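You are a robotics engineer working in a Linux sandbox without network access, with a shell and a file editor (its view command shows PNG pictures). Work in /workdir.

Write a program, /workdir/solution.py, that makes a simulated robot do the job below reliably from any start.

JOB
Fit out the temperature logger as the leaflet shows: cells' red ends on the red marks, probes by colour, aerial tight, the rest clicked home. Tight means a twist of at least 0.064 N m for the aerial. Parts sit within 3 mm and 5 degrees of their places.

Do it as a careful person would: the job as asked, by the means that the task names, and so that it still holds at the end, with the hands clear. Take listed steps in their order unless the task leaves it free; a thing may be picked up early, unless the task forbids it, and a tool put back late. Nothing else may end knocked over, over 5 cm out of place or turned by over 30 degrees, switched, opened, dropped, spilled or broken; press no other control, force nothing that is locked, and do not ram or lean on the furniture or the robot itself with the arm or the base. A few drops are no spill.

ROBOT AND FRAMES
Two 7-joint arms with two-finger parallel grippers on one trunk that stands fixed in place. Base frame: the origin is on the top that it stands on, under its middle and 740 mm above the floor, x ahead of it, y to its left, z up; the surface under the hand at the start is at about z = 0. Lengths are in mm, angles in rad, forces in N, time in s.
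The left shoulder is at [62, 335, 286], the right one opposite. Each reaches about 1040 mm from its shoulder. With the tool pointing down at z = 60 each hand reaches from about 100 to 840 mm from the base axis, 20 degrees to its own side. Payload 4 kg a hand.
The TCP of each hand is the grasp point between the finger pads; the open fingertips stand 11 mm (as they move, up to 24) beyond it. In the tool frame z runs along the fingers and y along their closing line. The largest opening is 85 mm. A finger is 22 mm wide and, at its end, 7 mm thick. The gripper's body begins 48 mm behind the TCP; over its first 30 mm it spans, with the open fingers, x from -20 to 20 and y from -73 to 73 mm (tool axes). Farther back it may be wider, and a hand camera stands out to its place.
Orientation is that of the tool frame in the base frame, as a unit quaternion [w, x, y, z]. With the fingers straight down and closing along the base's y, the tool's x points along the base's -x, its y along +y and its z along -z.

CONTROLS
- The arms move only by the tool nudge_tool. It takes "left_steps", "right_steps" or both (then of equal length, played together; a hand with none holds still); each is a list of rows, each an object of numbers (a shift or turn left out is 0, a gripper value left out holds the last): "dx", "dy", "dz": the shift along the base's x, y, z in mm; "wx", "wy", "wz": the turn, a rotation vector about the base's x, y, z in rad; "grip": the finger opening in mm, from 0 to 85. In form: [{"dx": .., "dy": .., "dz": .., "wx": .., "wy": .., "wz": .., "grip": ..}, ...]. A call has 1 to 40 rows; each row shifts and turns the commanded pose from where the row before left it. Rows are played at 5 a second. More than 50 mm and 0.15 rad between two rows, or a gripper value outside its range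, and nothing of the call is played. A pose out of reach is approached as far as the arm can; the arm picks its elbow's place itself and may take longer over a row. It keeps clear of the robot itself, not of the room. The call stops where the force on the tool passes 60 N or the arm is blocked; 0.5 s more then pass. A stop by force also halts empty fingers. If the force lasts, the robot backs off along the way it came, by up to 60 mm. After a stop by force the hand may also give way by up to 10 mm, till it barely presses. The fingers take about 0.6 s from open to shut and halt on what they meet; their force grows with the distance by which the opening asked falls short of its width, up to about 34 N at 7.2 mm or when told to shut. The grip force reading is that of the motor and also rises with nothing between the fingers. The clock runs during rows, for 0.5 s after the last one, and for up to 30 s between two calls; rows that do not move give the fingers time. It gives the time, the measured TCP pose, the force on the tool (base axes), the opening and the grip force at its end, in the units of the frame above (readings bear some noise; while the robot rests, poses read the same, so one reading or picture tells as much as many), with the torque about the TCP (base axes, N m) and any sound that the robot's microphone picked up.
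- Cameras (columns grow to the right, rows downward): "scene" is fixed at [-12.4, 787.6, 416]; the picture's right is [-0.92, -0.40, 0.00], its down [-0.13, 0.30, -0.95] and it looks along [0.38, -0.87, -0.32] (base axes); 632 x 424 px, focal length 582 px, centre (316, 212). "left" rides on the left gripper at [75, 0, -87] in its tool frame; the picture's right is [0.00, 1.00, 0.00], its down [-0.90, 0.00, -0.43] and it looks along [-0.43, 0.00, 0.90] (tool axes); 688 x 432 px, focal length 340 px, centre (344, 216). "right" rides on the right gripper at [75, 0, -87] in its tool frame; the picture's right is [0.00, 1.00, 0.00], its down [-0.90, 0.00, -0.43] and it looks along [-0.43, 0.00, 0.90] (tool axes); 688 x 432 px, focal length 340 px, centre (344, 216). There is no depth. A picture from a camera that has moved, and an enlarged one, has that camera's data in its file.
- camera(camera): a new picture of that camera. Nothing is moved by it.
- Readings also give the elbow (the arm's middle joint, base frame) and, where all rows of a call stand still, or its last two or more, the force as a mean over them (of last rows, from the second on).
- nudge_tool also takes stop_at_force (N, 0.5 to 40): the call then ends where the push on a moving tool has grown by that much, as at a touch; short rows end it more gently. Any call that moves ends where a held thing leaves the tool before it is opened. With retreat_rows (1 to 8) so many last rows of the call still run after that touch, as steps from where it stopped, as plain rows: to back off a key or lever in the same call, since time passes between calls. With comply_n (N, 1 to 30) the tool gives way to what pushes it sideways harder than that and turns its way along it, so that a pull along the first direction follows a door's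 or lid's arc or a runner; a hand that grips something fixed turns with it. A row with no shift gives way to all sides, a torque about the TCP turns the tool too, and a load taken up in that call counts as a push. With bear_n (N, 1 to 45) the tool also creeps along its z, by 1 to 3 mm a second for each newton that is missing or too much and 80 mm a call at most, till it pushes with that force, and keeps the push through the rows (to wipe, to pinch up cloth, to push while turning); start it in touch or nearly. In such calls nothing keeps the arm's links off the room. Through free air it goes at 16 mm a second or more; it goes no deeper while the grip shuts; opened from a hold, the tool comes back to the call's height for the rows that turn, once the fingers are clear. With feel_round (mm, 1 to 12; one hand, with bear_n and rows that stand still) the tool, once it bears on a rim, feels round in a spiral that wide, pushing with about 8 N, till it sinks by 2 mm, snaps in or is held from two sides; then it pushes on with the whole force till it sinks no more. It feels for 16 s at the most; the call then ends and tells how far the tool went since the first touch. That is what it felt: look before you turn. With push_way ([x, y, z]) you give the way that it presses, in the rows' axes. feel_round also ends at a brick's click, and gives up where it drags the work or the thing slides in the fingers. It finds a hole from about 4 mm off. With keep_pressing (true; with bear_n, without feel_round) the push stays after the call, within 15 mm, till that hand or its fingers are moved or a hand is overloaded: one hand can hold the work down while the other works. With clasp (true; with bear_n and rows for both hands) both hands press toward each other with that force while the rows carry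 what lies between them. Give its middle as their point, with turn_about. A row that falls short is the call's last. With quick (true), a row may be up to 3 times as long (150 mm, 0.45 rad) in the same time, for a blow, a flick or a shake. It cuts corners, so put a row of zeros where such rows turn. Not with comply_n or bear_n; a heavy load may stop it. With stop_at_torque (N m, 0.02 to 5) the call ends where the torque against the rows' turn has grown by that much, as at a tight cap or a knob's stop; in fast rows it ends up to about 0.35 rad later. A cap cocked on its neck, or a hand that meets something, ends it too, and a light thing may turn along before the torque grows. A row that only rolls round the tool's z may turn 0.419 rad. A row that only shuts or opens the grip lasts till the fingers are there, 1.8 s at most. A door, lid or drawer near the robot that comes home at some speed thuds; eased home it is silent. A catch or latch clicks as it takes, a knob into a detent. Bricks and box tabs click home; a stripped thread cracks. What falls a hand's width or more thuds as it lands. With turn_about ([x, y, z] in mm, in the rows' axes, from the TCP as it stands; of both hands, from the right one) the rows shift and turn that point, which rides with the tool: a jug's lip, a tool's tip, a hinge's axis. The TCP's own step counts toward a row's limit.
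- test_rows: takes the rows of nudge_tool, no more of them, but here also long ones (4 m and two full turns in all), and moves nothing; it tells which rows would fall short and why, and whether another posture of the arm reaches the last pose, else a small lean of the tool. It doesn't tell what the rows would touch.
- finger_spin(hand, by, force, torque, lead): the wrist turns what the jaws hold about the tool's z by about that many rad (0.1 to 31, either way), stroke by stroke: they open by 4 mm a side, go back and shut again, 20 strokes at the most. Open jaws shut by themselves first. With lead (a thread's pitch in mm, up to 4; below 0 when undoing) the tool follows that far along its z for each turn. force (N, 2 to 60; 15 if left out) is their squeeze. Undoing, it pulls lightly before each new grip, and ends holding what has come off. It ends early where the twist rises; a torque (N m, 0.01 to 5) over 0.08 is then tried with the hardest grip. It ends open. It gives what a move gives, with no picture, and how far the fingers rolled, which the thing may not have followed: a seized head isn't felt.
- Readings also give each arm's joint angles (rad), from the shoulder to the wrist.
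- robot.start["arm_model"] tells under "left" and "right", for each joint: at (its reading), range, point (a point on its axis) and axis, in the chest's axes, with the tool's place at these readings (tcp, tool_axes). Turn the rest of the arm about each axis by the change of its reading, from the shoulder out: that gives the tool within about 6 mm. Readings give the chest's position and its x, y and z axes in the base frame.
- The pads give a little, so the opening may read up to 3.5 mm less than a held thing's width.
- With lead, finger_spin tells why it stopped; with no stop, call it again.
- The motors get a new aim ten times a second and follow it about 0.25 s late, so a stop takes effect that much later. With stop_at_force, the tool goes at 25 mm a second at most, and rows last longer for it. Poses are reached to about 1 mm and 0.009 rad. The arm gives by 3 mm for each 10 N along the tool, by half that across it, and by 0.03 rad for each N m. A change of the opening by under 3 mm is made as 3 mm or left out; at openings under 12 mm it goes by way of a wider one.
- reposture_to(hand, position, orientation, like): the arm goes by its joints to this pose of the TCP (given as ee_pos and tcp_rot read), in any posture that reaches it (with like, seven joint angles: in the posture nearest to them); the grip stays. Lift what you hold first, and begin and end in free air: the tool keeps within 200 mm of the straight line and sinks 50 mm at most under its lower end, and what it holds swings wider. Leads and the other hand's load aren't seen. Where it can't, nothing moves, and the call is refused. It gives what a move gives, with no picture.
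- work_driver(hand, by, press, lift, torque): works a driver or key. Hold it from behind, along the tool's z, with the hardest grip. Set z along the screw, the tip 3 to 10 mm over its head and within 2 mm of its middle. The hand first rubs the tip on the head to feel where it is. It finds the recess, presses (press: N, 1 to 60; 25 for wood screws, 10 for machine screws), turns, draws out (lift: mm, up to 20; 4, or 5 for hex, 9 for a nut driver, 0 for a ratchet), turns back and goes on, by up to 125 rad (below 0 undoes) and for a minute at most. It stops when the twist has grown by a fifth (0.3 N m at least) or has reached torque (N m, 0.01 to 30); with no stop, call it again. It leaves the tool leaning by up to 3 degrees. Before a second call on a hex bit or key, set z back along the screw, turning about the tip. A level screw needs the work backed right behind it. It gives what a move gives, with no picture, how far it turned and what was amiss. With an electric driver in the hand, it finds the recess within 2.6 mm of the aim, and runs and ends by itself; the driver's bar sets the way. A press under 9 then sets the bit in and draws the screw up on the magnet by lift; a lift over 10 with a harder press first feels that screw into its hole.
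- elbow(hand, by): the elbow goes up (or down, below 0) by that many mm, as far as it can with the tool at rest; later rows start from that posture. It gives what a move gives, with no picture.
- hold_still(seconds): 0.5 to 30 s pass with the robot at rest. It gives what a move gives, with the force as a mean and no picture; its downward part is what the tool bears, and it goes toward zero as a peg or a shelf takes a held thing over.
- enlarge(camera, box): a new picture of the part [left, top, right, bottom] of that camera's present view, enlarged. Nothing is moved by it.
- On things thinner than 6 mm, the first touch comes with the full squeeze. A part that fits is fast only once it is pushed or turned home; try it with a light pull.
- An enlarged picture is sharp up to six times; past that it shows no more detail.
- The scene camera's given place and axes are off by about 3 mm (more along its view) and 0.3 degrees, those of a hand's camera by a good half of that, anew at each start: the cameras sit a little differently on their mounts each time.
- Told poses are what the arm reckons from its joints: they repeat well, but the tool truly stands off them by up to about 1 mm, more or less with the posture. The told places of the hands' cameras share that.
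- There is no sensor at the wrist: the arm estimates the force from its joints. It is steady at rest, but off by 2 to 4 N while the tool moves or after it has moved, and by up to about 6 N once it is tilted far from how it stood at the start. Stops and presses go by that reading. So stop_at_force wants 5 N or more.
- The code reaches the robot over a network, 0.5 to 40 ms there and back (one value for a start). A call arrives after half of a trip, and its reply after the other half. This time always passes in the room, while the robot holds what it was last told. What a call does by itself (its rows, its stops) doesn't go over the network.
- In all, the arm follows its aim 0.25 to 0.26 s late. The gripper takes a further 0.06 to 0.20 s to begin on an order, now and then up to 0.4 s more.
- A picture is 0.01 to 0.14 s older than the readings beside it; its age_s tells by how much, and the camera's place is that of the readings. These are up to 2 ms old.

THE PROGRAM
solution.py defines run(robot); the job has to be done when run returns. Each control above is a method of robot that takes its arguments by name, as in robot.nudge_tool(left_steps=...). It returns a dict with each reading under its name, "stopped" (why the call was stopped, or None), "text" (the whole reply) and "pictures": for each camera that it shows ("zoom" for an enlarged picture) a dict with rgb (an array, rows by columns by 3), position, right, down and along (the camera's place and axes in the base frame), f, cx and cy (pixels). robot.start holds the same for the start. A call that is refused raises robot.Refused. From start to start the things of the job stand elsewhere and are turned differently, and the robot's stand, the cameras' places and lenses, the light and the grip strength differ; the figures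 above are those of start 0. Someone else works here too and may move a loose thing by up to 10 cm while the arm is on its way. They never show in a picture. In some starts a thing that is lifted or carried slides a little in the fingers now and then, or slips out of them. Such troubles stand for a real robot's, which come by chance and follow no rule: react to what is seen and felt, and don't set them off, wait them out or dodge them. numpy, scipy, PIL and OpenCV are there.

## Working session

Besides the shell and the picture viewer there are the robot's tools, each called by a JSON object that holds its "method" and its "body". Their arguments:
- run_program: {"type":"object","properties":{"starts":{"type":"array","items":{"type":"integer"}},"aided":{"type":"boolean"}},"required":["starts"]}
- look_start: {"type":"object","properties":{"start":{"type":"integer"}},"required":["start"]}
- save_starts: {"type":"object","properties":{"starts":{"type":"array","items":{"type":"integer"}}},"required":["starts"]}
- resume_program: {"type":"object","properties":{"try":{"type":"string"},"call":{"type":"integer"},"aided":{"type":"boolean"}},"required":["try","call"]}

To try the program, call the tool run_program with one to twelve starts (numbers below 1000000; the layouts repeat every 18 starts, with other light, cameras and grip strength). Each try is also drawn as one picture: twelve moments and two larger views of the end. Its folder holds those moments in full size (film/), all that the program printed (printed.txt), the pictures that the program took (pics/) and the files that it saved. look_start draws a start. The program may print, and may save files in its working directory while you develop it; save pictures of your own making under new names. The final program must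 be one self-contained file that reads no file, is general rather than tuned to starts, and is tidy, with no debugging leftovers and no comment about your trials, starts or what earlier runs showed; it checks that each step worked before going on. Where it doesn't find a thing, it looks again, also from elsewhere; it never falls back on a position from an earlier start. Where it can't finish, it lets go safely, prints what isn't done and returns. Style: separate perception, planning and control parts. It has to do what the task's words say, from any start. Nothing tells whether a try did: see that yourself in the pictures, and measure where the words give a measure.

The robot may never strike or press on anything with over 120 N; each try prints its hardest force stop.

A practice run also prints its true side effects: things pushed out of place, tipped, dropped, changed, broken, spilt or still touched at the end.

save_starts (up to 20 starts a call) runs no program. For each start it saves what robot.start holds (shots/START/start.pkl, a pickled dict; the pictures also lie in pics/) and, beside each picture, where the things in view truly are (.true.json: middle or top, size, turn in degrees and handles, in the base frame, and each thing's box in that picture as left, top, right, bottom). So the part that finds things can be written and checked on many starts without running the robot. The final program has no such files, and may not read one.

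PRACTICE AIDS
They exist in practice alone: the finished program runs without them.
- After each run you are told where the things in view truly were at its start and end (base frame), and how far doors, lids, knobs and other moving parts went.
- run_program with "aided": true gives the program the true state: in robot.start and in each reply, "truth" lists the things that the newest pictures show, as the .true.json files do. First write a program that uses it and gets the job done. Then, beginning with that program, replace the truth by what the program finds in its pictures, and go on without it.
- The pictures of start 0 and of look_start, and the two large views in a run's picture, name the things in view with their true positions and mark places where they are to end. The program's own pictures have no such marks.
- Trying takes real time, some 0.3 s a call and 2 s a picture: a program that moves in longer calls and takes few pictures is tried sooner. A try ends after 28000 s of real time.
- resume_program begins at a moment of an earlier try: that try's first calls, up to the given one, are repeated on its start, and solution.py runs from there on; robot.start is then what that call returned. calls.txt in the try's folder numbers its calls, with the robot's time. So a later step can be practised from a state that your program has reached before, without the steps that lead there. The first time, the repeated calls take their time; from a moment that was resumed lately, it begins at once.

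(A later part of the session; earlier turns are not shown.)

View /workdir/view/a.jpg

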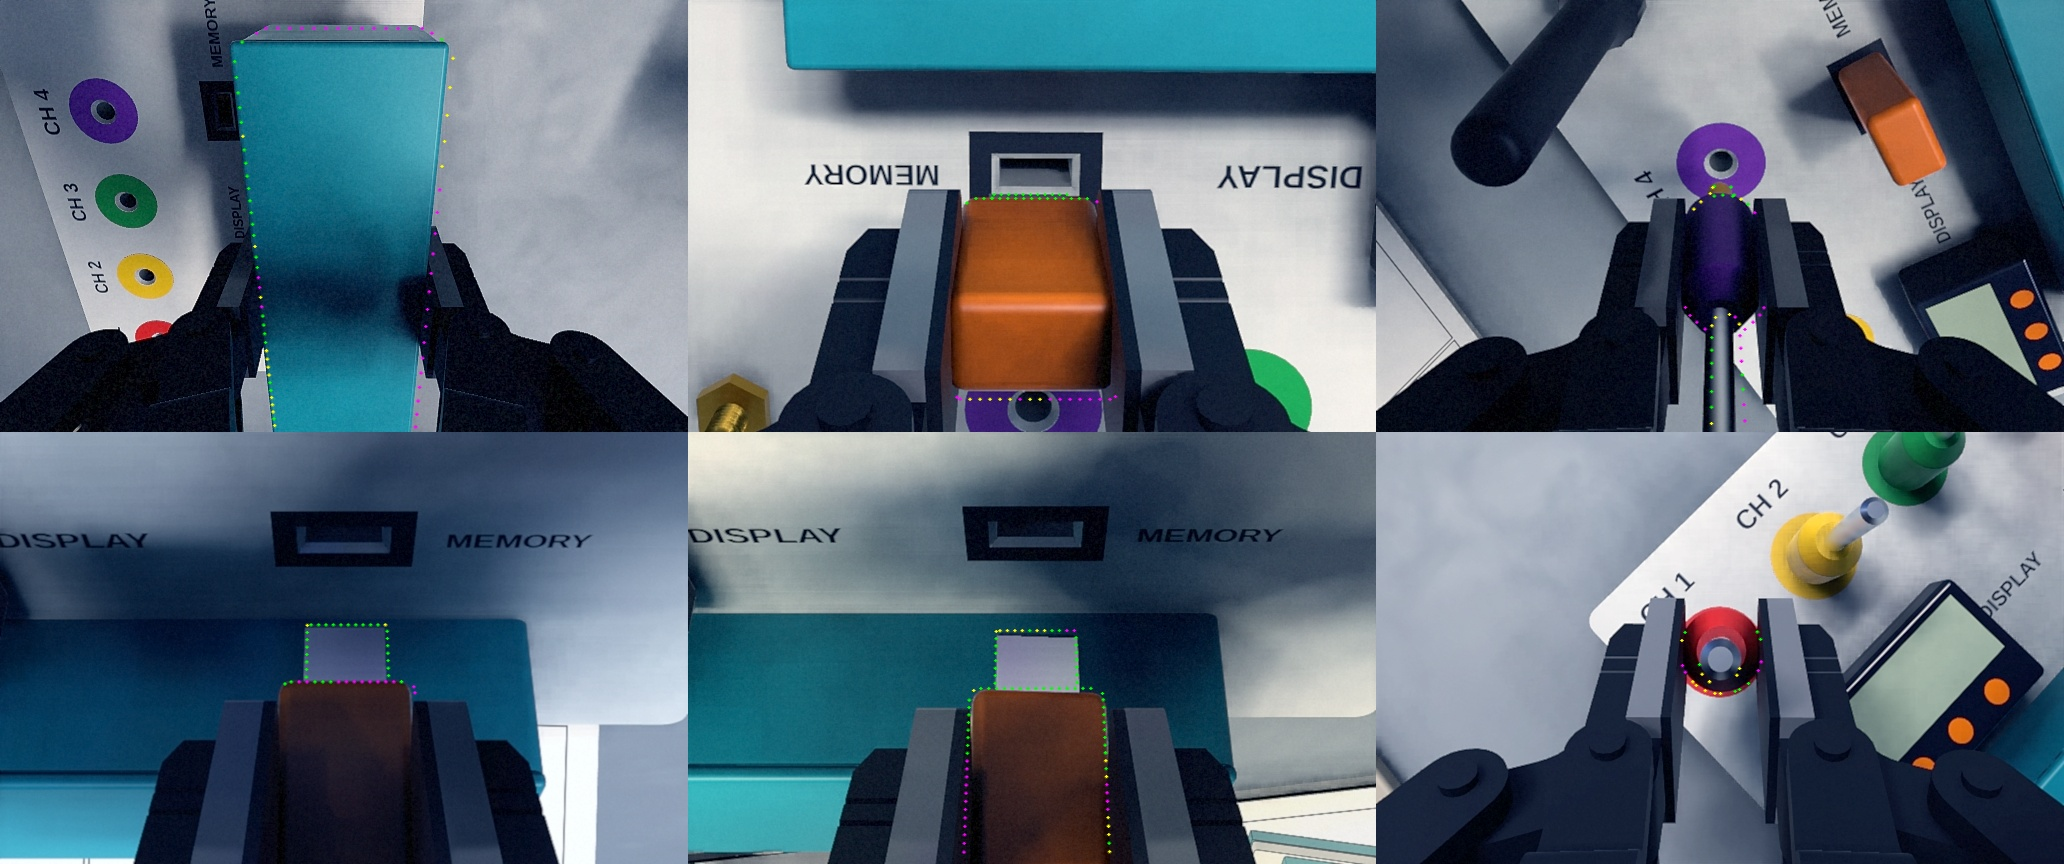

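```bash
cd /workdir && wc -l src/*.py dev/*.py && cat src/a_geometry.py src/b_models.py
```

```text
   132 src/a_geometry.py
   349 src/b_models.py
   575 src/c_perception.py
   408 src/d_planning.py
   547 src/e_control.py
    76 src/kin.py
     1 dev/am.py
    59 dev/arm0.py
    14 dev/ba0.py
    49 dev/ba1.py
    49 dev/common.py
     9 dev/data.py
    18 dev/e1.py
    26 dev/e2.py
    21 dev/e3.py
    33 dev/e4.py
    82 dev/e5.py
    17 dev/e6.py
    78 dev/e7.py
    34 dev/ev.py
    15 dev/f1.py
    16 dev/f2.py
     6 dev/f3.py
    23 dev/fitmodel.py
    12 dev/grid.py
     7 dev/h1.py
    67 dev/lib0.py
     6 dev/list.py
     6 dev/list2.py
    89 dev/log.py
     9 dev/m1.py
    10 dev/m2.py
    17 dev/m3.py
    34 dev/m4.py
    27 dev/m5.py
    16 dev/m6.py
    30 dev/meas.py
    13 dev/mont.py
     3 dev/p1.py
    35 dev/p2.py
     4 dev/stock.py
     7 dev/t1.py
     8 dev/t10.py
     8 dev/t11.py
    28 dev/t12.py
    24 dev/t13.py
     6 dev/t2.py
    14 dev/t3.py
    39 dev/t4.py
    25 dev/t5.py
    15 dev/t6.py
     7 dev/t7.py
    28 dev/t8.py
    16 dev/t9.py
    10 dev/tk.py
  3257 total
"""Fits out the temperature logger: cells, cover, display, memory stick, aerial, probes.

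The file has five parts: geometry, models, perception, planning and control.
Lengths are in mm, angles in rad, forces in N. A pose is a 4 x 4 matrix.
"""
import collections
import contextlib
import functools
import itertools
import math
from dataclasses import dataclass

import cv2
import numpy as np
from scipy.ndimage import gaussian_filter
from scipy.spatial import ConvexHull
from scipy.spatial.transform import Rotation

# =====================================================================================
# Geometry
# =====================================================================================

X, Y, Z = np.eye(3)


def unit(v):
    v = np.asarray(v, float)
    return v / np.maximum(np.linalg.norm(v, axis=-1, keepdims=True), 1e-12)


def wrap(angle):
    return (angle + math.pi) % math.tau - math.pi


def rot(vector):
    """The rotation matrix of a rotation vector."""
    return cv2.Rodrigues(np.asarray(vector, float))[0]


def rotvec(matrix):
    return Rotation.from_matrix(matrix[:3, :3]).as_rotvec()


def rot_between(a, b):
    """The smallest rotation that takes direction a to direction b."""
    axis = np.cross(a, b)
    if np.linalg.norm(axis) < 1e-9:
        axis = np.cross(a, X if abs(unit(a)[0]) < 0.9 else Y)
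    return rot(unit(axis) * angle_between(a, b))


def angle_between(a, b):
    return math.acos(float(np.clip(unit(a) @ unit(b), -1, 1)))


def frame(rotation=None, place=(0, 0, 0)):
    pose = np.eye(4)
    if rotation is not None:
        pose[:3, :3] = rotation
    pose[:3, 3] = place
    return pose


def flat(x, y, z, yaw=0.0):
    return frame(rot(Z * yaw), (x, y, z))


def inverse(pose):
    return frame(pose[:3, :3].T, -pose[:3, :3].T @ pose[:3, 3])


def carry(pose, points):
    """Points of a frame, expressed in its parent."""
    return np.asarray(points, float) @ pose[:3, :3].T + pose[:3, 3]


def shifted(pose, by):
    return frame(pose[:3, :3], pose[:3, 3] + by)


def turned_about(pose, rotation, pivot):
    """The pose after a turn about a point of its own frame."""
    after = rotation @ pose[:3, :3]
    return frame(after, carry(pose, pivot) - after @ pivot)


def yaw_of(pose):
    return math.atan2(pose[1, 0], pose[0, 0])


def distance(a, b):
    return float(np.linalg.norm(a[:3, 3] - b[:3, 3]))


def turn_between(a, b):
    return float(np.linalg.norm(rotvec(a[:3, :3] @ b[:3, :3].T)))


def ramp(value, zero_at, one_at):
    return np.clip((value - zero_at) / (one_at - zero_at), 0, 1)


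def disc(radius):
    return cv2.getStructuringElement(cv2.MORPH_ELLIPSE, (2 * radius + 1,) * 2)


TOOL_DOWN = np.diag([-1.0, 1.0, -1.0])
CAMERA_PLACE = np.array([75.0, 0.0, -87.0])


def tool_rotation(heading, lean=(0, 0, 0)):
    """Fingers down with the camera facing along heading, then leant by a level rotation vector."""
    return rot(lean) @ rot(Z * heading) @ TOOL_DOWN


def heading_and_lean(pose):
    lean = rot_between(-Z, pose[:3, 2])
    return yaw_of(lean.T @ pose[:3, :3] @ TOOL_DOWN), rotvec(lean)


def tool_line(start, end, extra_turns=0, step=15.0, turn_step=0.1):
    """Tool poses on a straight line; the heading goes the short way, plus whole extra turns."""
    heading, lean = heading_and_lean(start)
    end_heading, end_lean = heading_and_lean(end)
    spin = wrap(end_heading - heading) + math.tau * extra_turns
    turn = abs(spin) + np.linalg.norm(end_lean - lean)
    count = max(1, math.ceil(distance(start, end) / step), math.ceil(turn / turn_step))
    return [frame(tool_rotation(heading + s * spin, lean + s * (end_lean - lean)),
                  start[:3, 3] + s * (end[:3, 3] - start[:3, 3]))
            for s in np.arange(1, count + 1) / count]




# =====================================================================================
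# Models
# =====================================================================================

PLAIN, PRINT, DARK, WHITE, BEIGE, SCREEN, RED, ORANGE, YELLOW, GREEN, TEAL, PURPLE = range(12)
NOTHING = -1


class Solid:
    """A convex body of one colour. A very thin one stands for a printed mark."""

    def __init__(self, colour, corners):
        hull = ConvexHull(corners)
        self.colour = colour
        self.corners = hull.points[hull.vertices]
        self.centre = (self.corners.min(0) + self.corners.max(0)) / 2
        self.radius = np.linalg.norm(self.corners - self.centre, axis=1).max()
        self.triangles = hull.points[hull.simplices]
        self.planes, self.face_of = np.unique(hull.equations.round(5) + 0.0, axis=0,
                                              return_inverse=True)
        pairs = [(i, k, j) for i, others in enumerate(hull.neighbors) for k, j in enumerate(others)
                 if self.face_of[i] < self.face_of[j]]
        self.edges = np.array([np.delete(self.triangles[i], k, axis=0) for i, k, _ in pairs])
        self.edge_faces = np.array([self.face_of[[i, j]] for i, _, j in pairs])

    def heights(self, points):
        """How far points lie above the plane of each face."""
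        return points @ self.planes[:, :3].T + self.planes[:, 3]

    def cast(self, origins, directions):
        """How far each ray goes before it enters the solid; infinite where it misses."""
        slope = directions @ self.planes[:, :3].T
        slope[np.abs(slope) < 1e-9] = 1e-9
        reach = -self.heights(origins) / slope
        enter = np.where(slope < 0, reach, 0).max(1)
        return np.where(enter < np.where(slope > 0, reach, np.inf).min(1), enter, np.inf)

    def skin(self, spacing):
        """Points spread evenly over the surface, with their normals and the area of each."""
        a, b, c = self.triangles.transpose(1, 0, 2)
        areas = np.cumsum(np.linalg.norm(np.cross(b - a, c - a), axis=1) / 2)
        count = max(10, int(areas[-1] / spacing ** 2))
        steps = np.arange(count) + 0.5
        which = np.searchsorted(areas, steps * areas[-1] / count)
        u, v = np.outer((0.7548777, 0.5698403), steps)[..., None] % 1
        u, v = np.where(u + v > 1, (1 - u, 1 - v), (u, v))
        points = a[which] + u * (b - a)[which] + v * (c - a)[which]
        return points, self.planes[self.face_of[which], :3], np.full(count, areas[-1] / count)

    def wires(self, spacing):
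        """Points along all edges."""
        return np.concatenate([np.linspace(a, b, 2 + int(np.linalg.norm(b - a) / spacing))
                               for a, b in self.edges])

    def outline(self, eye, spacing):
        """Points on the outline as seen from the eye, and the direction of the edge at each."""
        facing = self.heights(eye)[self.edge_faces] > 0
        starts, ends = self.edges[facing[:, 0] != facing[:, 1]].transpose(1, 0, 2)
        seen = np.linalg.norm(np.cross(ends - starts, unit(starts - eye)), axis=1)
        if not len(seen):
            return np.empty((0, 3)), np.empty((0, 3))
        total = np.cumsum(seen)
        marks = np.arange(spacing / 2, total[-1], spacing)
        which = np.searchsorted(total, marks)
        share = ((total[which] - marks) / seen[which])[:, None]
        return ends[which] + share * (starts - ends)[which], unit(ends - starts)[which]


def block(colour, size, centre, bevel=0.0):
    corners = [np.multiply(signs, np.divide(size, 2) - bevel * (1 - keep))
               for signs in itertools.product((-1, 1), repeat=3) for keep in np.eye(3)]
    return Solid(colour, np.add(corners, centre))


def slab(colour, size, centre, radius):
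    """A block whose upright edges are rounded."""
    width, depth, height = np.divide(size, 2) - (radius, radius, 0)
    arc = [(width + radius * math.cos(a), depth + radius * math.sin(a), height)
           for a in np.linspace(0, math.pi / 2, 4)]
    return Solid(colour, [np.multiply(signs, point) + centre for point in arc
                          for signs in itertools.product((-1, 1), repeat=3)])


def turned(colour, profile, x=0.0, y=0.0, sides=24):
    """A solid of revolution about an upright axis; the profile lists radius and height."""
    angles = (np.arange(sides) + 0.5) * math.tau / sides
    grow = 1 + (math.pi / sides) ** 2 / 3
    return Solid(colour, [(x + grow * r * math.cos(a), y + grow * r * math.sin(a), z)
                          for r, z in profile for a in angles])


def patch(colour, width, depth, x, y, z):
    return block(colour, (width, depth, 0.04), (x, y, z + 0.02))


def spot(colour, diameter, x, y, z):
    return turned(colour, [(diameter / 2, z), (diameter / 2, z + 0.04)], x, y)


class Shape:
    """Solids that move as one."""

    def __init__(self, solids):
        self.solids = solids
        self.corners = np.concatenate([solid.corners for solid in solids])
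        self.centre = (self.corners.min(0) + self.corners.max(0)) / 2
        self.radius = np.linalg.norm(self.corners - self.centre, axis=1).max()

    def cast(self, origins, directions):
        """The distance and the colour of what each ray meets first."""
        origins = np.broadcast_to(origins, directions.shape)
        reach, colour = np.full(len(directions), np.inf), np.full(len(directions), NOTHING)
        close = np.flatnonzero(passes_near(self, origins, directions))
        for solid in self.solids if len(close) else ():
            rays = close[passes_near(solid, origins[close], directions[close])]
            if len(rays):
                hit = solid.cast(origins[rays], directions[rays])
                first = hit < reach[rays]
                reach[rays[first]], colour[rays[first]] = hit[first], solid.colour
        return reach, colour

    def holds(self, points, margin=0.0):
        """Which points lie inside, or within the margin."""
        return np.any([solid.heights(points).max(1) < margin for solid in self.solids], axis=0)

    def cloud(self):
        """Surface points, close enough for checks on room."""
        step = max(3.0, self.radius / 20)
        return thinned(np.concatenate([solid.wires(step) for solid in self.solids]
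                                      + [solid.skin(1.5 * step)[0] for solid in self.solids]), step / 3)


def passes_near(body, origins, directions):
    offset = body.centre - origins
    along = np.einsum("ij,ij->i", offset, directions)
    return np.einsum("ij,ij->i", offset, offset) - along ** 2 < body.radius ** 2


def thinned(points, spacing):
    return points[np.unique((points / spacing).round(), axis=0, return_index=True)[1]]


def tip_reach(gap):
    """How far the fingertips stand beyond the TCP."""
    return math.sqrt(57.1 ** 2 - (gap / 2 - 5.6) ** 2) - 32.9


def link(half_width, radius, start, end):
    """A bar of the finger linkage between two (y, z) points."""
    ring = [(radius * math.cos(a), radius * math.sin(a)) for a in np.arange(8) * math.tau / 8]
    return Solid(DARK, [(x, y + dy, z + dz) for x in (-half_width, half_width)
                        for y, z in (start, end) for dy, dz in ring])


HAND_BODY = Shape([
    block(DARK, (40, 84, 52), (0, 0, -74)), block(DARK, (24, 44, 38), (-45, 0, -102)),
    block(DARK, (30, 32, 32), (81, 0, -98)), block(DARK, (35, 32, 20), (52, 0, -115)),
    block(DARK, (52, 90, 35), (56, 0, -152)), turned(DARK, [(38, -100), (38, -145)], sides=12),
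    turned(DARK, [(48, -145), (56, -300), (56, -360)], sides=12)])


@functools.cache
def fingers(gap):
    """Both fingers with their linkages, in the tool frame; the gap is a whole number."""
    tip, solids = tip_reach(gap), []
    for side in (-1, 1):
        face = side * gap / 2
        elbow = (face + side * 27, tip - 49)
        knuckle = (side * (57.5 + 0.1 * gap), -63.5 - 0.29 * gap)
        pad = [(x * width, face + side * y, tip - z) for x in (-1, 1) for y in (0, 7)
               for width, z in ((9.5, 0), (11, 1.5), (11, 37.5))]
        solids += [Solid(DARK, pad), block(DARK, (15, 5.5, 42), (0, face + side * 9.75, tip - 28)),
                   link(19.5, 6.5, (face + side * 6.5, tip - 43), (side * 13, -78)),
                   link(13, 6, (face + side * 6.5, tip - 43), elbow),
                   link(13, 6, elbow, knuckle), link(13, 6, knuckle, (side * 30, -85))]
    return Shape(solids)


STAND = Shape([turned(PLAIN, [(58, 0), (58, 800)], 60, y, 12) for y in (-330, 330)]
              + [turned(PLAIN, [(54, 0), (54, 45), (45, 85)], sides=12),
                 block(PLAIN, (182, 62, 32), (-27, 0, 94)),
                 Solid(PLAIN, [(x + back, y, z) for x in (-20, 20) for y in (-20, 20)
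                               for back, z in ((0, 100), (-150, 800))])])
WALL = Shape([block(PLAIN, (400, 1600, 800), (200, 0, 400))])
UNKNOWN = Shape([block(PLAIN, (500, 1200, 270), (550, 0, 135))])


@dataclass
class Handling:
    """How a part is held and fitted.

    grips: the axes along which the jaws can close on it, each with its width there.
    parks: the directions that may point down when it is laid on the bare table, the best first.
    depth: how far over its seat it can first meet the case.  force: the push that takes it home.
    lean: the most that the hand may lean while it is fitted.
    top: the point that the fingertips press on, and their opening for that.
    """
    grips: tuple
    parks: tuple
    depth: float
    force: float
    lean: float
    top: tuple


class Kind(Shape):
    """What a thing looks like and how it can lie.

    keys: groups of colours that it is first picked out by.  proof: the support that a sighting needs.
    downs: the directions, in its own frame, that point down when it rests.
    spins: how many turns about its z leave it looking the same.
    level: the height of its frame, for a thing that always stands flat on the table.
    """

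    def __init__(self, solids, keys, proof, downs=(-Z,), spins=1, handling=None, level=None):
        super().__init__(solids)
        self.keys, self.proof, self.handling, self.level = keys, proof, handling, level
        self.downs = unit(downs)
        self.rests = [rot_between(down, -Z) for down in self.downs]
        self.twins = np.array([flat(0, 0, 0, k * math.tau / spins) for k in range(spins)])
        self.is_round = spins > 4

    def underside(self, pose):
        """Of the directions that can point down at rest, the one that does so most in the pose."""
        downs = np.concatenate([carry(twin, self.downs) for twin in self.twins])
        return downs[(downs @ pose[2, :3]).argmin()]

    def unrolled(self, pose):
        """The pose with a round part's roll taken out."""
        if self.is_round:
            return pose @ flat(0, 0, 0, math.atan2(-pose[2, 1], -pose[2, 0]))
        return pose

    def levelled(self, pose):
        """The nearest pose in which the thing could rest on a level top."""
        pose = self.unrolled(pose)
        return turned_about(pose, rot_between(pose[:3, :3] @ self.underside(pose), -Z), self.centre)

    def nearest_twin(self, pose, like):
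        """Of the poses that look the same as the first, the one turned least from the second."""
        relative = pose[:3, :3].T @ like[:3, :3]
        spin = math.atan2(relative[1, 0] - relative[0, 1], relative[0, 0] + relative[1, 1])
        step = 1e-6 if self.is_round else math.tau / len(self.twins)
        return pose @ flat(0, 0, 0, step * round(spin / step))

    def flecks(self):
        """Open surface points: their places, normals, areas and colours."""
        parts = []
        for solid in self.solids:
            points, normals, areas = solid.skin(min(self.radius / 6, solid.radius / 2.5))
            keep = ~self.holds(points + 0.02 * normals) & (solid.colour != PLAIN)
            parts.append((points[keep], normals[keep], areas[keep],
                          np.full(keep.sum(), solid.colour)))
        return [np.concatenate(column) for column in zip(*parts)]


CASE_HEIGHT = 37.0
SOCKETS = {PURPLE: (30, 40), GREEN: (-8, 40), YELLOW: (-46, 40), RED: (-84, 40)}
DISPLAY_SLOT, STICK_SLOT, STUD, BAY_Y, BAY_XS = (-55, -5), (30, -5), (84, 40), -51, (28.5, -28.5)


def case_solids():
    solids = [slab(WHITE, (210.4, 150.4, 2.5), (0, -2, -1.25), 3),
              slab(PLAIN, (210, 150, CASE_HEIGHT - 2.5), (0, -2, -1.25 - CASE_HEIGHT / 2), 3),
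              patch(DARK, 34.5, 16.5, *DISPLAY_SLOT, 0), patch(DARK, 22.3, 14.9, *STICK_SLOT, 0),
              turned(PLAIN, [(6.2, 0), (6.2, 3.3)], *STUD, 6), turned(PLAIN, [(3, 3), (3, 10.5)], *STUD)]
    solids += [spot(colour, 24.6, x, y, 0) for colour, (x, y) in SOCKETS.items()]
    solids += [block(DARK, (5.2, 24.7, 19), (x, BAY_Y, 9.5)) for x in (-57.1, 0, 57.1)]
    for x in BAY_XS:
        solids += [patch(DARK, 50.5, 21.6, x + 0.8, BAY_Y, 0), patch(RED, 13.5, 18.7, x + 17.6, BAY_Y, 0.04)]
        solids += [block(DARK, (5.7, 3.3, 12), (x + dx, BAY_Y + dy, 6))
                   for dx in (-20, 20) for dy in (-15.2, 15.2)]
    return solids


def probe_kind(colour):
    return Kind([turned(PLAIN, [(2.4, -14), (3, -13.4), (3, 0)]),
                 turned(colour, [(7.4, 0), (7.9, 0.6), (7.9, 26.5), (3.4, 33.5)]),
                 turned(PLAIN, [(2.5, 33.5), (2.5, 71.3), (1.2, 72.8)])],
                [[colour]], 0.33, (-Z, X), 24, Handling(((Y, 15.8),), (X,), 15, 22, 0.9, ((0, 0, 31), 9)))


CASE = Kind(case_solids(), [[PURPLE], [GREEN], [YELLOW]], 0.27, level=CASE_HEIGHT)
CELL = Kind([turned(DARK, [(12.4, -25), (13, -24.4), (13, 12.2)]),
             turned(RED, [(13, 12.2), (13, 23.8)]), turned(PLAIN, [(3.5, 23.8), (3.5, 25)])],
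            [[RED]], 0.33, (X, -Z), 24, Handling(((Y, 26), (Z, 50)), (X,), 20, 16, 0.45, ((-13, 0, 0), 0)))
COVER = Kind([block(TEAL, (128, 42, 32), (0, 0, 16), 0.8), patch(PLAIN, 122, 36, 0, 0, -0.04)],
             [[TEAL]], 0.33, (-Z, Y, Z), 2, Handling(((Y, 42), (Z, 32)), (-Z,), 26, 22, 0.3, ((0, 0, 32), 0)))
DISPLAY = Kind([block(DARK, (54, 34, 16), (0, 0, 8), 1.1), block(PLAIN, (24, 6, 8), (0, 0, -4)),
                patch(SCREEN, 46.5, 18.5, 0, 4.7, 16)]
               + [spot(ORANGE, 6, x, -10.8, 16) for x in (-13.6, 0, 13.6)],
               [[DARK, SCREEN, ORANGE], [SCREEN]], 0.4,
               (-Z, (0, 0.55, -1), (0, -0.55, -1), Y, -Y, X, -X, Z), 1,
               Handling(((X, 54), (Y, 34)), ((0, 0.55, -1), (0, -0.55, -1), Y, -Y), 9, 23, 0.7, ((0, 5, 16), 0)))
STICK = Kind([block(ORANGE, (19, 12, 34), (0, 0, 17), 0.9), block(PLAIN, (12, 4.5, 11), (0, 0, -5.5))],
             [[ORANGE]], 0.33, (Y, X, -Z, Z), 2, Handling(((X, 19), (Y, 12), (Z, 45)), (Y, X), 12, 20, 0.9, ((0, 0, 34), 0)))
AERIAL = Kind([turned(DARK, [(8.5, 0), (8.5, 19), (5.7, 29.5)]),
               turned(DARK, [(5.7, 29.5), (4.4, 83), (3.2, 84.6), (1.2, 85)])],
              [[DARK]], 0.55, (-Z, X), 24, Handling(((Y, 17),), (-Z, X), 8, 6, 0.05, ((0, 0, 15), 28)))
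PROBES = {colour: probe_kind(colour) for colour in SOCKETS}
PROBE_BOARD = Kind([block(BEIGE, (169.5, 169.5, 10), (0, 0, 5)), slab(PLAIN, (144, 22, 16), (0, 58, 18), 3),
                    slab(PLAIN, (48, 28, 10), (-40, -35, 15), 3), patch(DARK, 26, 8, -40, -35, 20),
                    slab(PLAIN, (24, 16, 14), (50, -48, 17), 3), patch(DARK, 13.5, 6.5, 50, -48, 24)],
                   [[BEIGE]], 0.3, level=0)
BATTERY_BOARD = Kind([block(BEIGE, (159.5, 169.5, 10), (0, 0, 5))], [[BEIGE]], 0.3, spins=2, level=0)
LEAFLET = Kind([Solid(PRINT, [(x, y + back, z) for x in (-210, 210) for back in (0, 0.5)
                              for y, z in ((-95.6, 0), (53.9, 266))])], [], 0.3, level=0)
SHADES = {
    CASE: [Solid(DARK, [(x * (105 + spread), y * (75 + spread) - 2, z) for x, y in ends
                        for spread, z in ((0, -3), (0, -CASE_HEIGHT), (8, -CASE_HEIGHT))])
           for ends in itertools.pairwise([(1, 1), (1, -1), (-1, -1), (-1, 1), (1, 1)])],
    LEAFLET: [Solid(DARK, [(x, y, z) for x in (-215, 215) for y, z in ((-95, 0), (54, 266), (140, 0))])]}


@dataclass(eq=False)
class Thing:
    """One thing on the table; its pose is None while it isn't known, and doubtful if it wants a look.

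    A part also has a seat, the pose that it is to end in, in the case's frame. It is fast once it
    has been pushed or screwed home, and fitted once it has been seen in its seat after that.
    """
    name: str
    kind: Shape
    pose: np.ndarray = None
    last_place: np.ndarray = None
    doubtful: bool = True
    seat: np.ndarray = None
    fast: bool = False
    fitted: bool = False

    @property
    def middle(self):
        return carry(self.pose, self.kind.centre)


def job_parts():
    """The parts in the leaflet's order."""
    cells = [Thing(f"{name} cell", CELL, seat=frame(rot(Y * math.pi / 2), (x, BAY_Y, 12)))
             for name, x in zip(("first", "second"), BAY_XS)]
    probes = [Thing(f"{name} probe", PROBES[colour], seat=flat(*SOCKETS[colour], -1))
              for name, colour in (("purple", PURPLE), ("green", GREEN), ("yellow", YELLOW), ("red", RED))]
    return [*cells, Thing("cover", COVER, seat=flat(0, BAY_Y, -1)),
            Thing("display", DISPLAY, seat=flat(*DISPLAY_SLOT, -1)),
            Thing("memory stick", STICK, seat=flat(*STICK_SLOT, -1)),
            Thing("aerial", AERIAL, seat=flat(*STUD, 2.5)), *probes]
```

```bash
cd /workdir && cat src/d_planning.py
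```

```text
# =====================================================================================
# Planning
# =====================================================================================

class Kinematics:
    """A shoulder-elbow-wrist model of one arm, good enough to judge reach and joint limits."""

    SWIVELS = (0.0, -0.3, 0.3, -0.6, 0.6)

    def __init__(self, model, chest):
        points = np.array(model["point"]) + chest
        axes = np.array(model["axis"])
        tool = np.array(model["tool_axes"]).T
        shoulder, elbow, wrist = points[1], points[3], points[5]
        self.shoulder = np.array([points[0][0], points[0][1], shoulder[2]])
        self.upper = np.linalg.norm(elbow - shoulder)
        self.fore = np.linalg.norm(wrist - elbow)
        self.hand = np.linalg.norm(np.array(model["tcp"]) + chest - wrist)
        self.limits = np.array(model["range"])
        self.signs = np.ones(7)
        for joint, link in ((0, Z), (2, elbow - shoulder), (4, wrist - elbow), (6, tool[:, 2])):
            self.signs[joint] = np.sign(axes[joint] @ link)
        self.flange = self._chain(np.array(model["at"]) * self.signs).T @ tool

    @staticmethod
    def _chain(angles):
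        rotation = np.eye(3)
        for joint, angle in enumerate(angles):
            rotation = rotation @ rot((Y if joint % 2 else Z) * angle)
        return rotation

    def _solve(self, pose, swivel):
        """Joint angles with the elbow swung from its highest place; the wrist bends either way."""
        reach = pose[:3, 3] - self.hand * pose[:3, 2] - self.shoulder
        span = np.linalg.norm(reach)
        cosine = (span ** 2 - self.upper ** 2 - self.fore ** 2) / (2 * self.upper * self.fore)
        bend = math.acos(float(np.clip(cosine, -1, 1)))
        lift = math.atan2(self.fore * math.sin(bend), self.upper + self.fore * math.cos(bend))
        pitch = angle_between(Z, reach) - lift
        upper = rot(unit(reach) * swivel) @ self._chain([math.atan2(reach[1], reach[0]), pitch])
        side = 1 if upper[0, 2] * reach[0] + upper[1, 2] * reach[1] >= 0 else -1
        first = zyz_angles(upper, side)
        wrist = (upper @ rot(Y * bend)).T @ pose[:3, :3] @ self.flange.T
        return [np.array([*first, bend, *zyz_angles(wrist, way)]) * self.signs for way in (1, -1)]

    def posture(self, pose):
        """The best joint angles for a tool pose, and their ease: room to the limits, 0 if none."""
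        best, best_ease = None, -np.inf
        for swivel in self.SWIVELS:
            for angles in self._solve(pose, swivel):
                room = np.minimum(angles - self.limits[:, 0], self.limits[:, 1] - angles)
                room[3] = 4 * min(room[3], angles[3] - 0.5)
                room[4] -= 0.9
                ease = min(room[1:].min(), 0.6)
                ease = ease * (1 - abs(swivel)) if ease > 0 else ease
                ease -= 0.01 * abs(angles[4])
                if ease > best_ease:
                    best, best_ease = angles, ease
            if best_ease > 0.4:
                break
        return best, best_ease

    def twist(self, angles):
        """How far the wrist is wound up."""
        signed = np.asarray(angles) * self.signs
        return signed[4] + signed[6]

    def twist_after(self, angles, path):
        twist = self.twist(angles)
        for pose in path:
            twist += wrap(self.twist(self._solve(pose, 0.0)[0]) - twist)
        return twist


def zyz_angles(rotation, way):
    middle = way * math.acos(float(np.clip(rotation[2, 2], -1, 1)))
    first = math.atan2(way * rotation[1, 2], way * rotation[0, 2]) if abs(middle) > 1e-3 else 0.0
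    return first, middle, yaw_of(rot(-Y * middle) @ rot(-Z * first) @ rotation)


class Relief:
    """The height of everything on the table, by the square millimetre, grown by a few margins."""

    CORNER, SIZE, MARGINS = np.array([-120, -720]), np.array([960, 1480]), (1, 3, 6, 12)

    def __init__(self, things):
        tenths = np.zeros(self.SIZE, np.int16)
        for thing in things:
            for solid in thing.kind.solids:
                window, top = self._top_view(solid, thing.pose.tobytes())
                tenths[window] = np.maximum(tenths[window], top)
        self.grown = {margin: cv2.dilate(tenths, disc(margin)) for margin in self.MARGINS}

    @classmethod
    @functools.lru_cache(maxsize=100)
    def _top_view(cls, solid, pose_bytes):
        pose = np.frombuffer(pose_bytes).reshape(4, 4)
        cells = cls._cells(carry(pose, solid.corners))
        window = tuple(slice(low, high + 1) for low, high in zip(cells.min(0), cells.max(0)))
        x, y = np.mgrid[window] + cls.CORNER[:, None, None]
        origins = carry(inverse(pose), np.stack([x, y, np.full_like(x, 1000)], -1))
        drop = np.array([solid.cast(line, -pose[2:3, :3]) for line in origins])
        return window, (10 * np.maximum(1000 - drop, 0)).round().astype(np.int16)

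    @classmethod
    def _cells(cls, points):
        return np.clip((points[..., :2] - cls.CORNER + 0.5).astype(np.int32), 0, cls.SIZE - 1)

    def room(self, points, margin):
        """How far a cloud could sink before one of its points comes within the margin of something."""
        cells = self._cells(points)
        return (points[..., 2] - self.grown[margin][cells[..., 0], cells[..., 1]] / 10).min(-1)

    def hides(self, target, eye):
        return self.room(np.linspace(target, eye, 80)[3:], 3) < 0

    def tips_cost(self, tips):
        """Zero for fingers with room all round, infinite for those that would touch something."""
        room = self.room(tips, 1)
        return (np.where(room < 0.8, math.inf, 0.3 * ramp(room, 3, 0.8))
                + 0.9 * (self.room(tips, 3) < 0.8) + 0.15 * (self.room(tips, 6) < 0.8))

    def hand_cost(self, tool, gaps):
        body = carry(tool, HAND_BODY.cloud)
        if self.room(body, 6) < 5:
            return math.inf
        tips = carry(tool, np.concatenate([fingers(round(gap)).cloud for gap in gaps]))
        return float(self.tips_cost(tips)) + 0.4 * (self.room(body, 12) < 10)

    def free_spots(self, count):
        """Places on the bare table, well within reach, with the most room round them."""
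        room = cv2.distanceTransform((self.grown[1] == 0).astype(np.uint8), cv2.DIST_L2, 3)
        places = np.mgrid[200:461:20, -460:461:20].reshape(2, -1).T
        room = room[tuple(self._cells(places).T)]
        worth = np.minimum(room, 110) - 0.1 * np.linalg.norm(places - (340, 0), axis=1)
        spots = []
        for place, space in zip(places[np.argsort(-worth)], room[np.argsort(-worth)]):
            if len(spots) < count and all(np.linalg.norm(place - spot) > 110 for spot, _ in spots):
                spots.append((place, space))
        return spots


class Planner:
    """Finds tool poses and ways for one arm."""

    FAR_SIDE = 410

    def __init__(self, side, model, chest):
        self.side, self.sign = side, 1 if side == "left" else -1
        self.kinematics = Kinematics(model, chest)
        self.eases = {}
        self.shunned = []

    def station(self, x, y):
        """A pose high over the arm's own half, with the camera facing the middle."""
        return frame(tool_rotation(-self.sign * math.pi / 2), (x, self.sign * y, 380))

    def reach_cost(self, tool):
        """Zero for a tool pose within easy reach, infinite for one that is out of it."""
        key = (tool[:3] * (20, 20, 20, 0.1)).round().astype(int).tobytes()
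        if key not in self.eases:
            self.eases[key] = self.kinematics.posture(tool)[1]
        across = -(self.sign * carry(tool, HAND_BODY.corners)[:, 1]).min()
        if self.eases[key] < 0.08 or across > self.FAR_SIDE:
            return math.inf
        failures = sum(distance(tool, pose) < 90 and turn_between(tool, pose) < 0.5 for pose in self.shunned)
        return 6 * max(0, 0.35 - self.eases[key]) + 0.003 * max(0, -self.sign * tool[1, 3]) + 2 * failures

    def windings(self, angles, start, end):
        """The whole extra turns that bring the wrist to the end pose within its limits."""
        goal = self.kinematics.twist(self.kinematics.posture(end)[0])
        twist = self.kinematics.twist_after(angles, tool_line(start, end, 0, 60, 0.4))
        return round((twist - goal) / math.tau)

    def way(self, relief, angles, start, end, cloud):
        """Tool poses from over the start to over the end that keep the cloud clear, or None."""
        line = [start] + tool_line(start, end, self.windings(angles, start, end), 30, 0.13)
        best, best_cost = None, math.inf
        for bow in (0, 70, 140):
            path = [shifted(pose, X * bow * math.sin(math.pi * share))
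                    for pose, share in zip(line, np.linspace(0, 1, len(line)))]
            floor = max(pose[2, 3] + 15 - relief.room(carry(pose, cloud), 12) for pose in path)
            path = [shifted(pose, Z * max(0, floor - pose[2, 3])) for pose in path]
            ease = min(self.kinematics.posture(pose)[1] for pose in path[::-2])
            cost = floor + 0.3 * bow + 600 * max(0, 0.15 - ease)
            if ease > 0 and floor < 450 and cost < best_cost:
                best, best_cost = path, cost
            if ease > 0.15 and floor < 250:
                break
        return best

    def lookouts(self, relief, start, target, height, tried=()):
        """Three tool poses whose camera sees the target from different sides, or None."""
        options = []
        for heading in np.arange(12) * math.tau / 12:
            rotation = tool_rotation(heading)
            for rise in (0, 50, 110, 180):
                eyes = [target + (height + rise) * (rot(Z * heading) @ (-back, aside, 1))
                        for back, aside in ((0.12, -0.38), (0.65, 0), (0.12, 0.38))]
                poses = [frame(rotation, eye - rotation @ CAMERA_PLACE) for eye in eyes]
                cost = sum(relief.hand_cost(shifted(pose, -10 * Z), (85,)) for pose in poses)
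                cost += sum(map(self.reach_cost, poses)) if math.isfinite(cost) else 0
                if math.isfinite(cost):
                    cost += rise / 80 + 0.2 * turn_between(start, poses[0])
                    cost += sum(2 * relief.hides(target, eye) for eye in eyes)
                    cost += sum(3 * max(0, 1.6 - turn_between(old, poses[0])) for old in tried)
                    options.append((cost, min(poses, poses[::-1], key=lambda way: distance(start, way[0]))))
                    break
        return min(options, key=lambda option: option[0], default=(None, None))[1]


def grasps_across(kind, axis, width):
    """Tool poses in a part's frame that close on it along one axis, with the cost and bearing of each."""
    first = X if axis[2] else Z
    span = np.arange(-round(kind.radius), round(kind.radius) + 1)
    plane = (span[:, None, None] * first + span[:, None] * np.cross(axis, first)).reshape(-1, 3)
    faces = plane[np.all([kind.holds(kind.centre + plane + side * axis * width / 2, 0.12)
                          for side in (-1, 1)], axis=0)]
    middle, tip = kind.centre + faces.mean(0), tip_reach(width)
    faces, body = faces - faces.mean(0), kind.cloud - middle
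    deepest = np.where(np.abs(body @ axis) > 6, 36, 46 + tip)
    for bearing in range(32):
        along = rot(axis * bearing * math.tau / 32) @ first
        across = np.cross(axis, along)
        u, v = faces @ across, faces @ along
        for aside in (a for a in (0, -4, 4, -8, 8, -14, 14, -24, 24, -40, 40) if abs(a) < u.max() + 3):
            limit = (body @ along + deepest)[np.abs(body @ across - aside) < 22].min()
            depths = np.arange(min(limit, v.max() + 8), v.min() + 3, -1.4)[:, None]
            shares = ramp(depths - v, 1, 6.5) * ramp(np.abs(u - aside), 11, 8) + 1e-9
            weights = shares / shares.sum(1, keepdims=True)
            centres = weights @ faces
            spreads = np.sqrt(np.abs(weights @ (faces ** 2).sum(1) - (centres ** 2).sum(1)))
            firmness = shares.max(1) * spreads
            costs = (3 / (1 + firmness) + 0.03 * np.linalg.norm(centres, axis=1)
                     + 0.06 * np.abs(centres @ across - aside))
            for depth, cost in zip(depths[firmness > 0.45, 0], costs[firmness > 0.45]):
                for side in (-1, 1) if cost < 2.3 else ():
                    yield (frame(np.transpose([side * across, side * axis, along]),
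                                 middle + aside * across + (depth - tip) * along), cost, side * (bearing + 1))


@functools.cache
def grasps(kind):
    """All grasps of a kind of part as arrays: tool poses, costs, families and widths."""
    rows = [(tool, cost + 0.25 * number, 100 * number + bearing, width)
            for number, (axis, width) in enumerate(kind.handling.grips)
            for tool, cost, bearing in grasps_across(kind, axis, width)]
    return [np.array(column) for column in zip(*rows)]


def squared(error, grasp, kind):
    """Where a part lies in jaws that closed on it a little off: they centre it and set it square."""
    centre = carry(error @ grasp, kind.centre) * (1, 0, 1)
    rotation = rot(Y * rotvec(error)[1]) @ grasp[:3, :3]
    return frame(rotation, centre - rotation @ kind.centre)


def way_out(tool):
    """The most upward direction in which open fingers can leave a part."""
    return unit(Z - tool[2, 1] * tool[:3, 1])


@dataclass
class Hold:
    """A tool pose on a part, with the opening that the fingers have before and after."""
    tool: np.ndarray
    gap: float
    cost: float


PLAYS = ((12, 0.0), (7, 0.3))


def hold_at(relief, tool, width):
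    """The hold with an opening that leaves the fingers room to come and go."""
    backs = (0, 10, 25) if abs(tool[2, 1]) > 0.06 else (0,)
    stops = [shifted(tool, way_out(tool) * back) for back in backs]
    cost, gap = min((extra + max(relief.hand_cost(stop, (width, width + play)) for stop in stops),
                     width + play) for play, extra in PLAYS)
    return Hold(tool, gap, cost)


class Holds:
    """The room that each grasp has on a part in one pose: first roughly for all, then on demand."""

    def __init__(self, relief, kind, pose, most_lean=1.15, most_roll=0.55, lean_cost=0.4):
        tools, _, _, self.widths = grasps(kind)
        self.relief, self.kind, self.pose = relief, kind, pose
        self.tools = (pose @ kind.twins)[:, None].astype(np.float32) @ tools.astype(np.float32)
        lean, roll = np.arccos(np.clip(-self.tools[..., 2, 2], -1, 1)), np.abs(self.tools[..., 2, 1])
        self.tilts = np.where((lean < most_lean) & (roll < math.sin(most_roll)),
                              lean_cost * lean * (lean + 0.5) + roll ** 2, math.inf)
        self.bounds, self.known = self.tilts.copy(), {}
        for width in set(self.widths):
            corners = fingers(round(width + PLAYS[-1][0])).corners
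            corners = thinned(corners[corners[:, 2] > -30], 8).astype(np.float32)
            for tools, bounds in zip(self.tools, self.bounds):
                some = np.isfinite(bounds) & (self.widths == width)
                bounds[some] += relief.tips_cost(
                    corners @ tools[some, :3, :3].transpose(0, 2, 1) + tools[some, None, :3, 3])

    @property
    def least(self):
        """No move to or from this pose can cost less."""
        return (grasps(self.kind)[1] + self.bounds).min()

    def options(self, number):
        """The holds that have room for one of the grasps."""
        if number not in self.known:
            self.known[number] = []
            for twin in np.flatnonzero(np.isfinite(self.bounds[:, number])):
                tool = self.pose @ self.kind.twins[twin] @ grasps(self.kind)[0][number]
                hold = hold_at(self.relief, tool, self.widths[number])
                hold.cost += self.tilts[twin, number]
                if math.isfinite(hold.cost):
                    self.known[number].append(hold)
        return self.known[number]


@dataclass
class Move:
    """One arm takes a part with one grasp, to its seat or to a place on the table."""
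    side: str
    width: float
    pick: Hold
    put: Hold
    goal: np.ndarray
    cost: float


def best_move(planners, source, goal, limit=math.inf):
    """The cheapest move between two poses of a part that costs less than the limit, or None."""
    _, costs, families, widths = grasps(source.kind)
    bounds = costs + source.bounds.min(0) + goal.bounds.min(0)
    best, tries = None, collections.Counter()
    for number in np.argsort(bounds):
        if bounds[number] >= limit - 0.05 or tries.total() > 120:
            break
        if tries[families[number]] >= 5:
            continue
        tries[families[number]] += 1
        for planner in planners if source.options(number) and goal.options(number) else ():
            picks, puts = (sorted(((hold.cost + planner.reach_cost(hold.tool), hold)
                                   for hold in holds.options(number)), key=lambda pair: pair[0])[:8]
                           for holds in (source, goal))
            for (pick_cost, pick), (put_cost, put) in itertools.product(picks, puts):
                cost = costs[number] + pick_cost + put_cost + 0.02 * np.abs(pick.tool - put.tool)[:3, :3].sum()
                if cost < limit:
                    best, limit = Move(planner.side, widths[number], pick, put, goal.pose, cost), cost
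    return best


def parking_poses(relief, kind):
    """For each way of lying, the poses in which a part can be laid down on the bare table."""
    for down in kind.handling.parks:
        rest = frame(rot_between(down, -Z))
        centre, lowest = carry(rest, kind.centre), carry(rest, kind.corners)[:, 2].min()
        yaws = [0] if kind.is_round and down[2] else np.arange(8) * math.tau / 8
        yield [flat(*spot, -lowest, yaw) @ shifted(rest, -centre * (1, 1, 0))
               for spot, room in relief.free_spots(5) if room > kind.radius + 12 for yaw in yaws]


def next_move(planners, relief, part, seat):
    """The move that takes a part to its seat, or first to where it can be held much better."""
    kind = part.kind
    source = Holds(relief, kind, part.pose)
    seated = Holds(relief, kind, seat, kind.handling.lean, 0.1, 1.2)
    direct = best_move(planners, source, seated)
    if direct and direct.cost < seated.least + 1.6:
        return direct
    best, best_cost, any_move = direct, direct.cost - 1.2 if direct else math.inf, None
    for poses in parking_poses(relief, kind):
        for pose in poses:
            parked = Holds(relief, kind, pose, most_roll=0.1)
            onward = best_move(planners, parked, seated, best_cost - 0.3)
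            move = (onward or not (any_move or best)) and best_move(planners, source, parked)
            any_move = any_move or move
            if onward and move and onward.cost + 0.3 * move.cost < best_cost:
                best, best_cost = move, onward.cost + 0.3 * move.cost
        if best:
            return best
    return any_move


def best_put(planner, relief, kind, grasp, width, goals, like):
    """The best hold in which a part, as it now lies in the fingers, comes to one of the goals."""
    holds = []
    for goal, twin in itertools.product(goals, kind.twins):
        tool = goal @ twin @ inverse(grasp)
        if angle_between(-Z, tool[:3, 2]) < 1.2 and abs(tool[2, 1]) < 0.2:
            hold = hold_at(relief, tool, width)
            if math.isfinite(hold.cost):
                hold.cost += planner.reach_cost(tool) + 0.1 * turn_between(tool, like)
                holds.append(hold)
    return min((hold for hold in holds if math.isfinite(hold.cost)), key=lambda hold: hold.cost, default=None)


def best_press(planners, relief, kind, pose):
    """The arm and the hold in which the fingertips stand on top of a part, or None."""
    (point, gap), options = kind.handling.top, []
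    for heading in yaw_of(pose) + np.arange(12) * math.tau / 12:
        tool = frame(tool_rotation(heading), carry(pose, point) + Z * tip_reach(gap))
        cost = relief.hand_cost(shifted(tool, -Z * 2), (gap,))
        options += [(planner.side, Hold(tool, gap, cost + planner.reach_cost(tool))) for planner in planners]
    best = min(options, key=lambda option: option[1].cost)
    return best if math.isfinite(best[1].cost) else None
```

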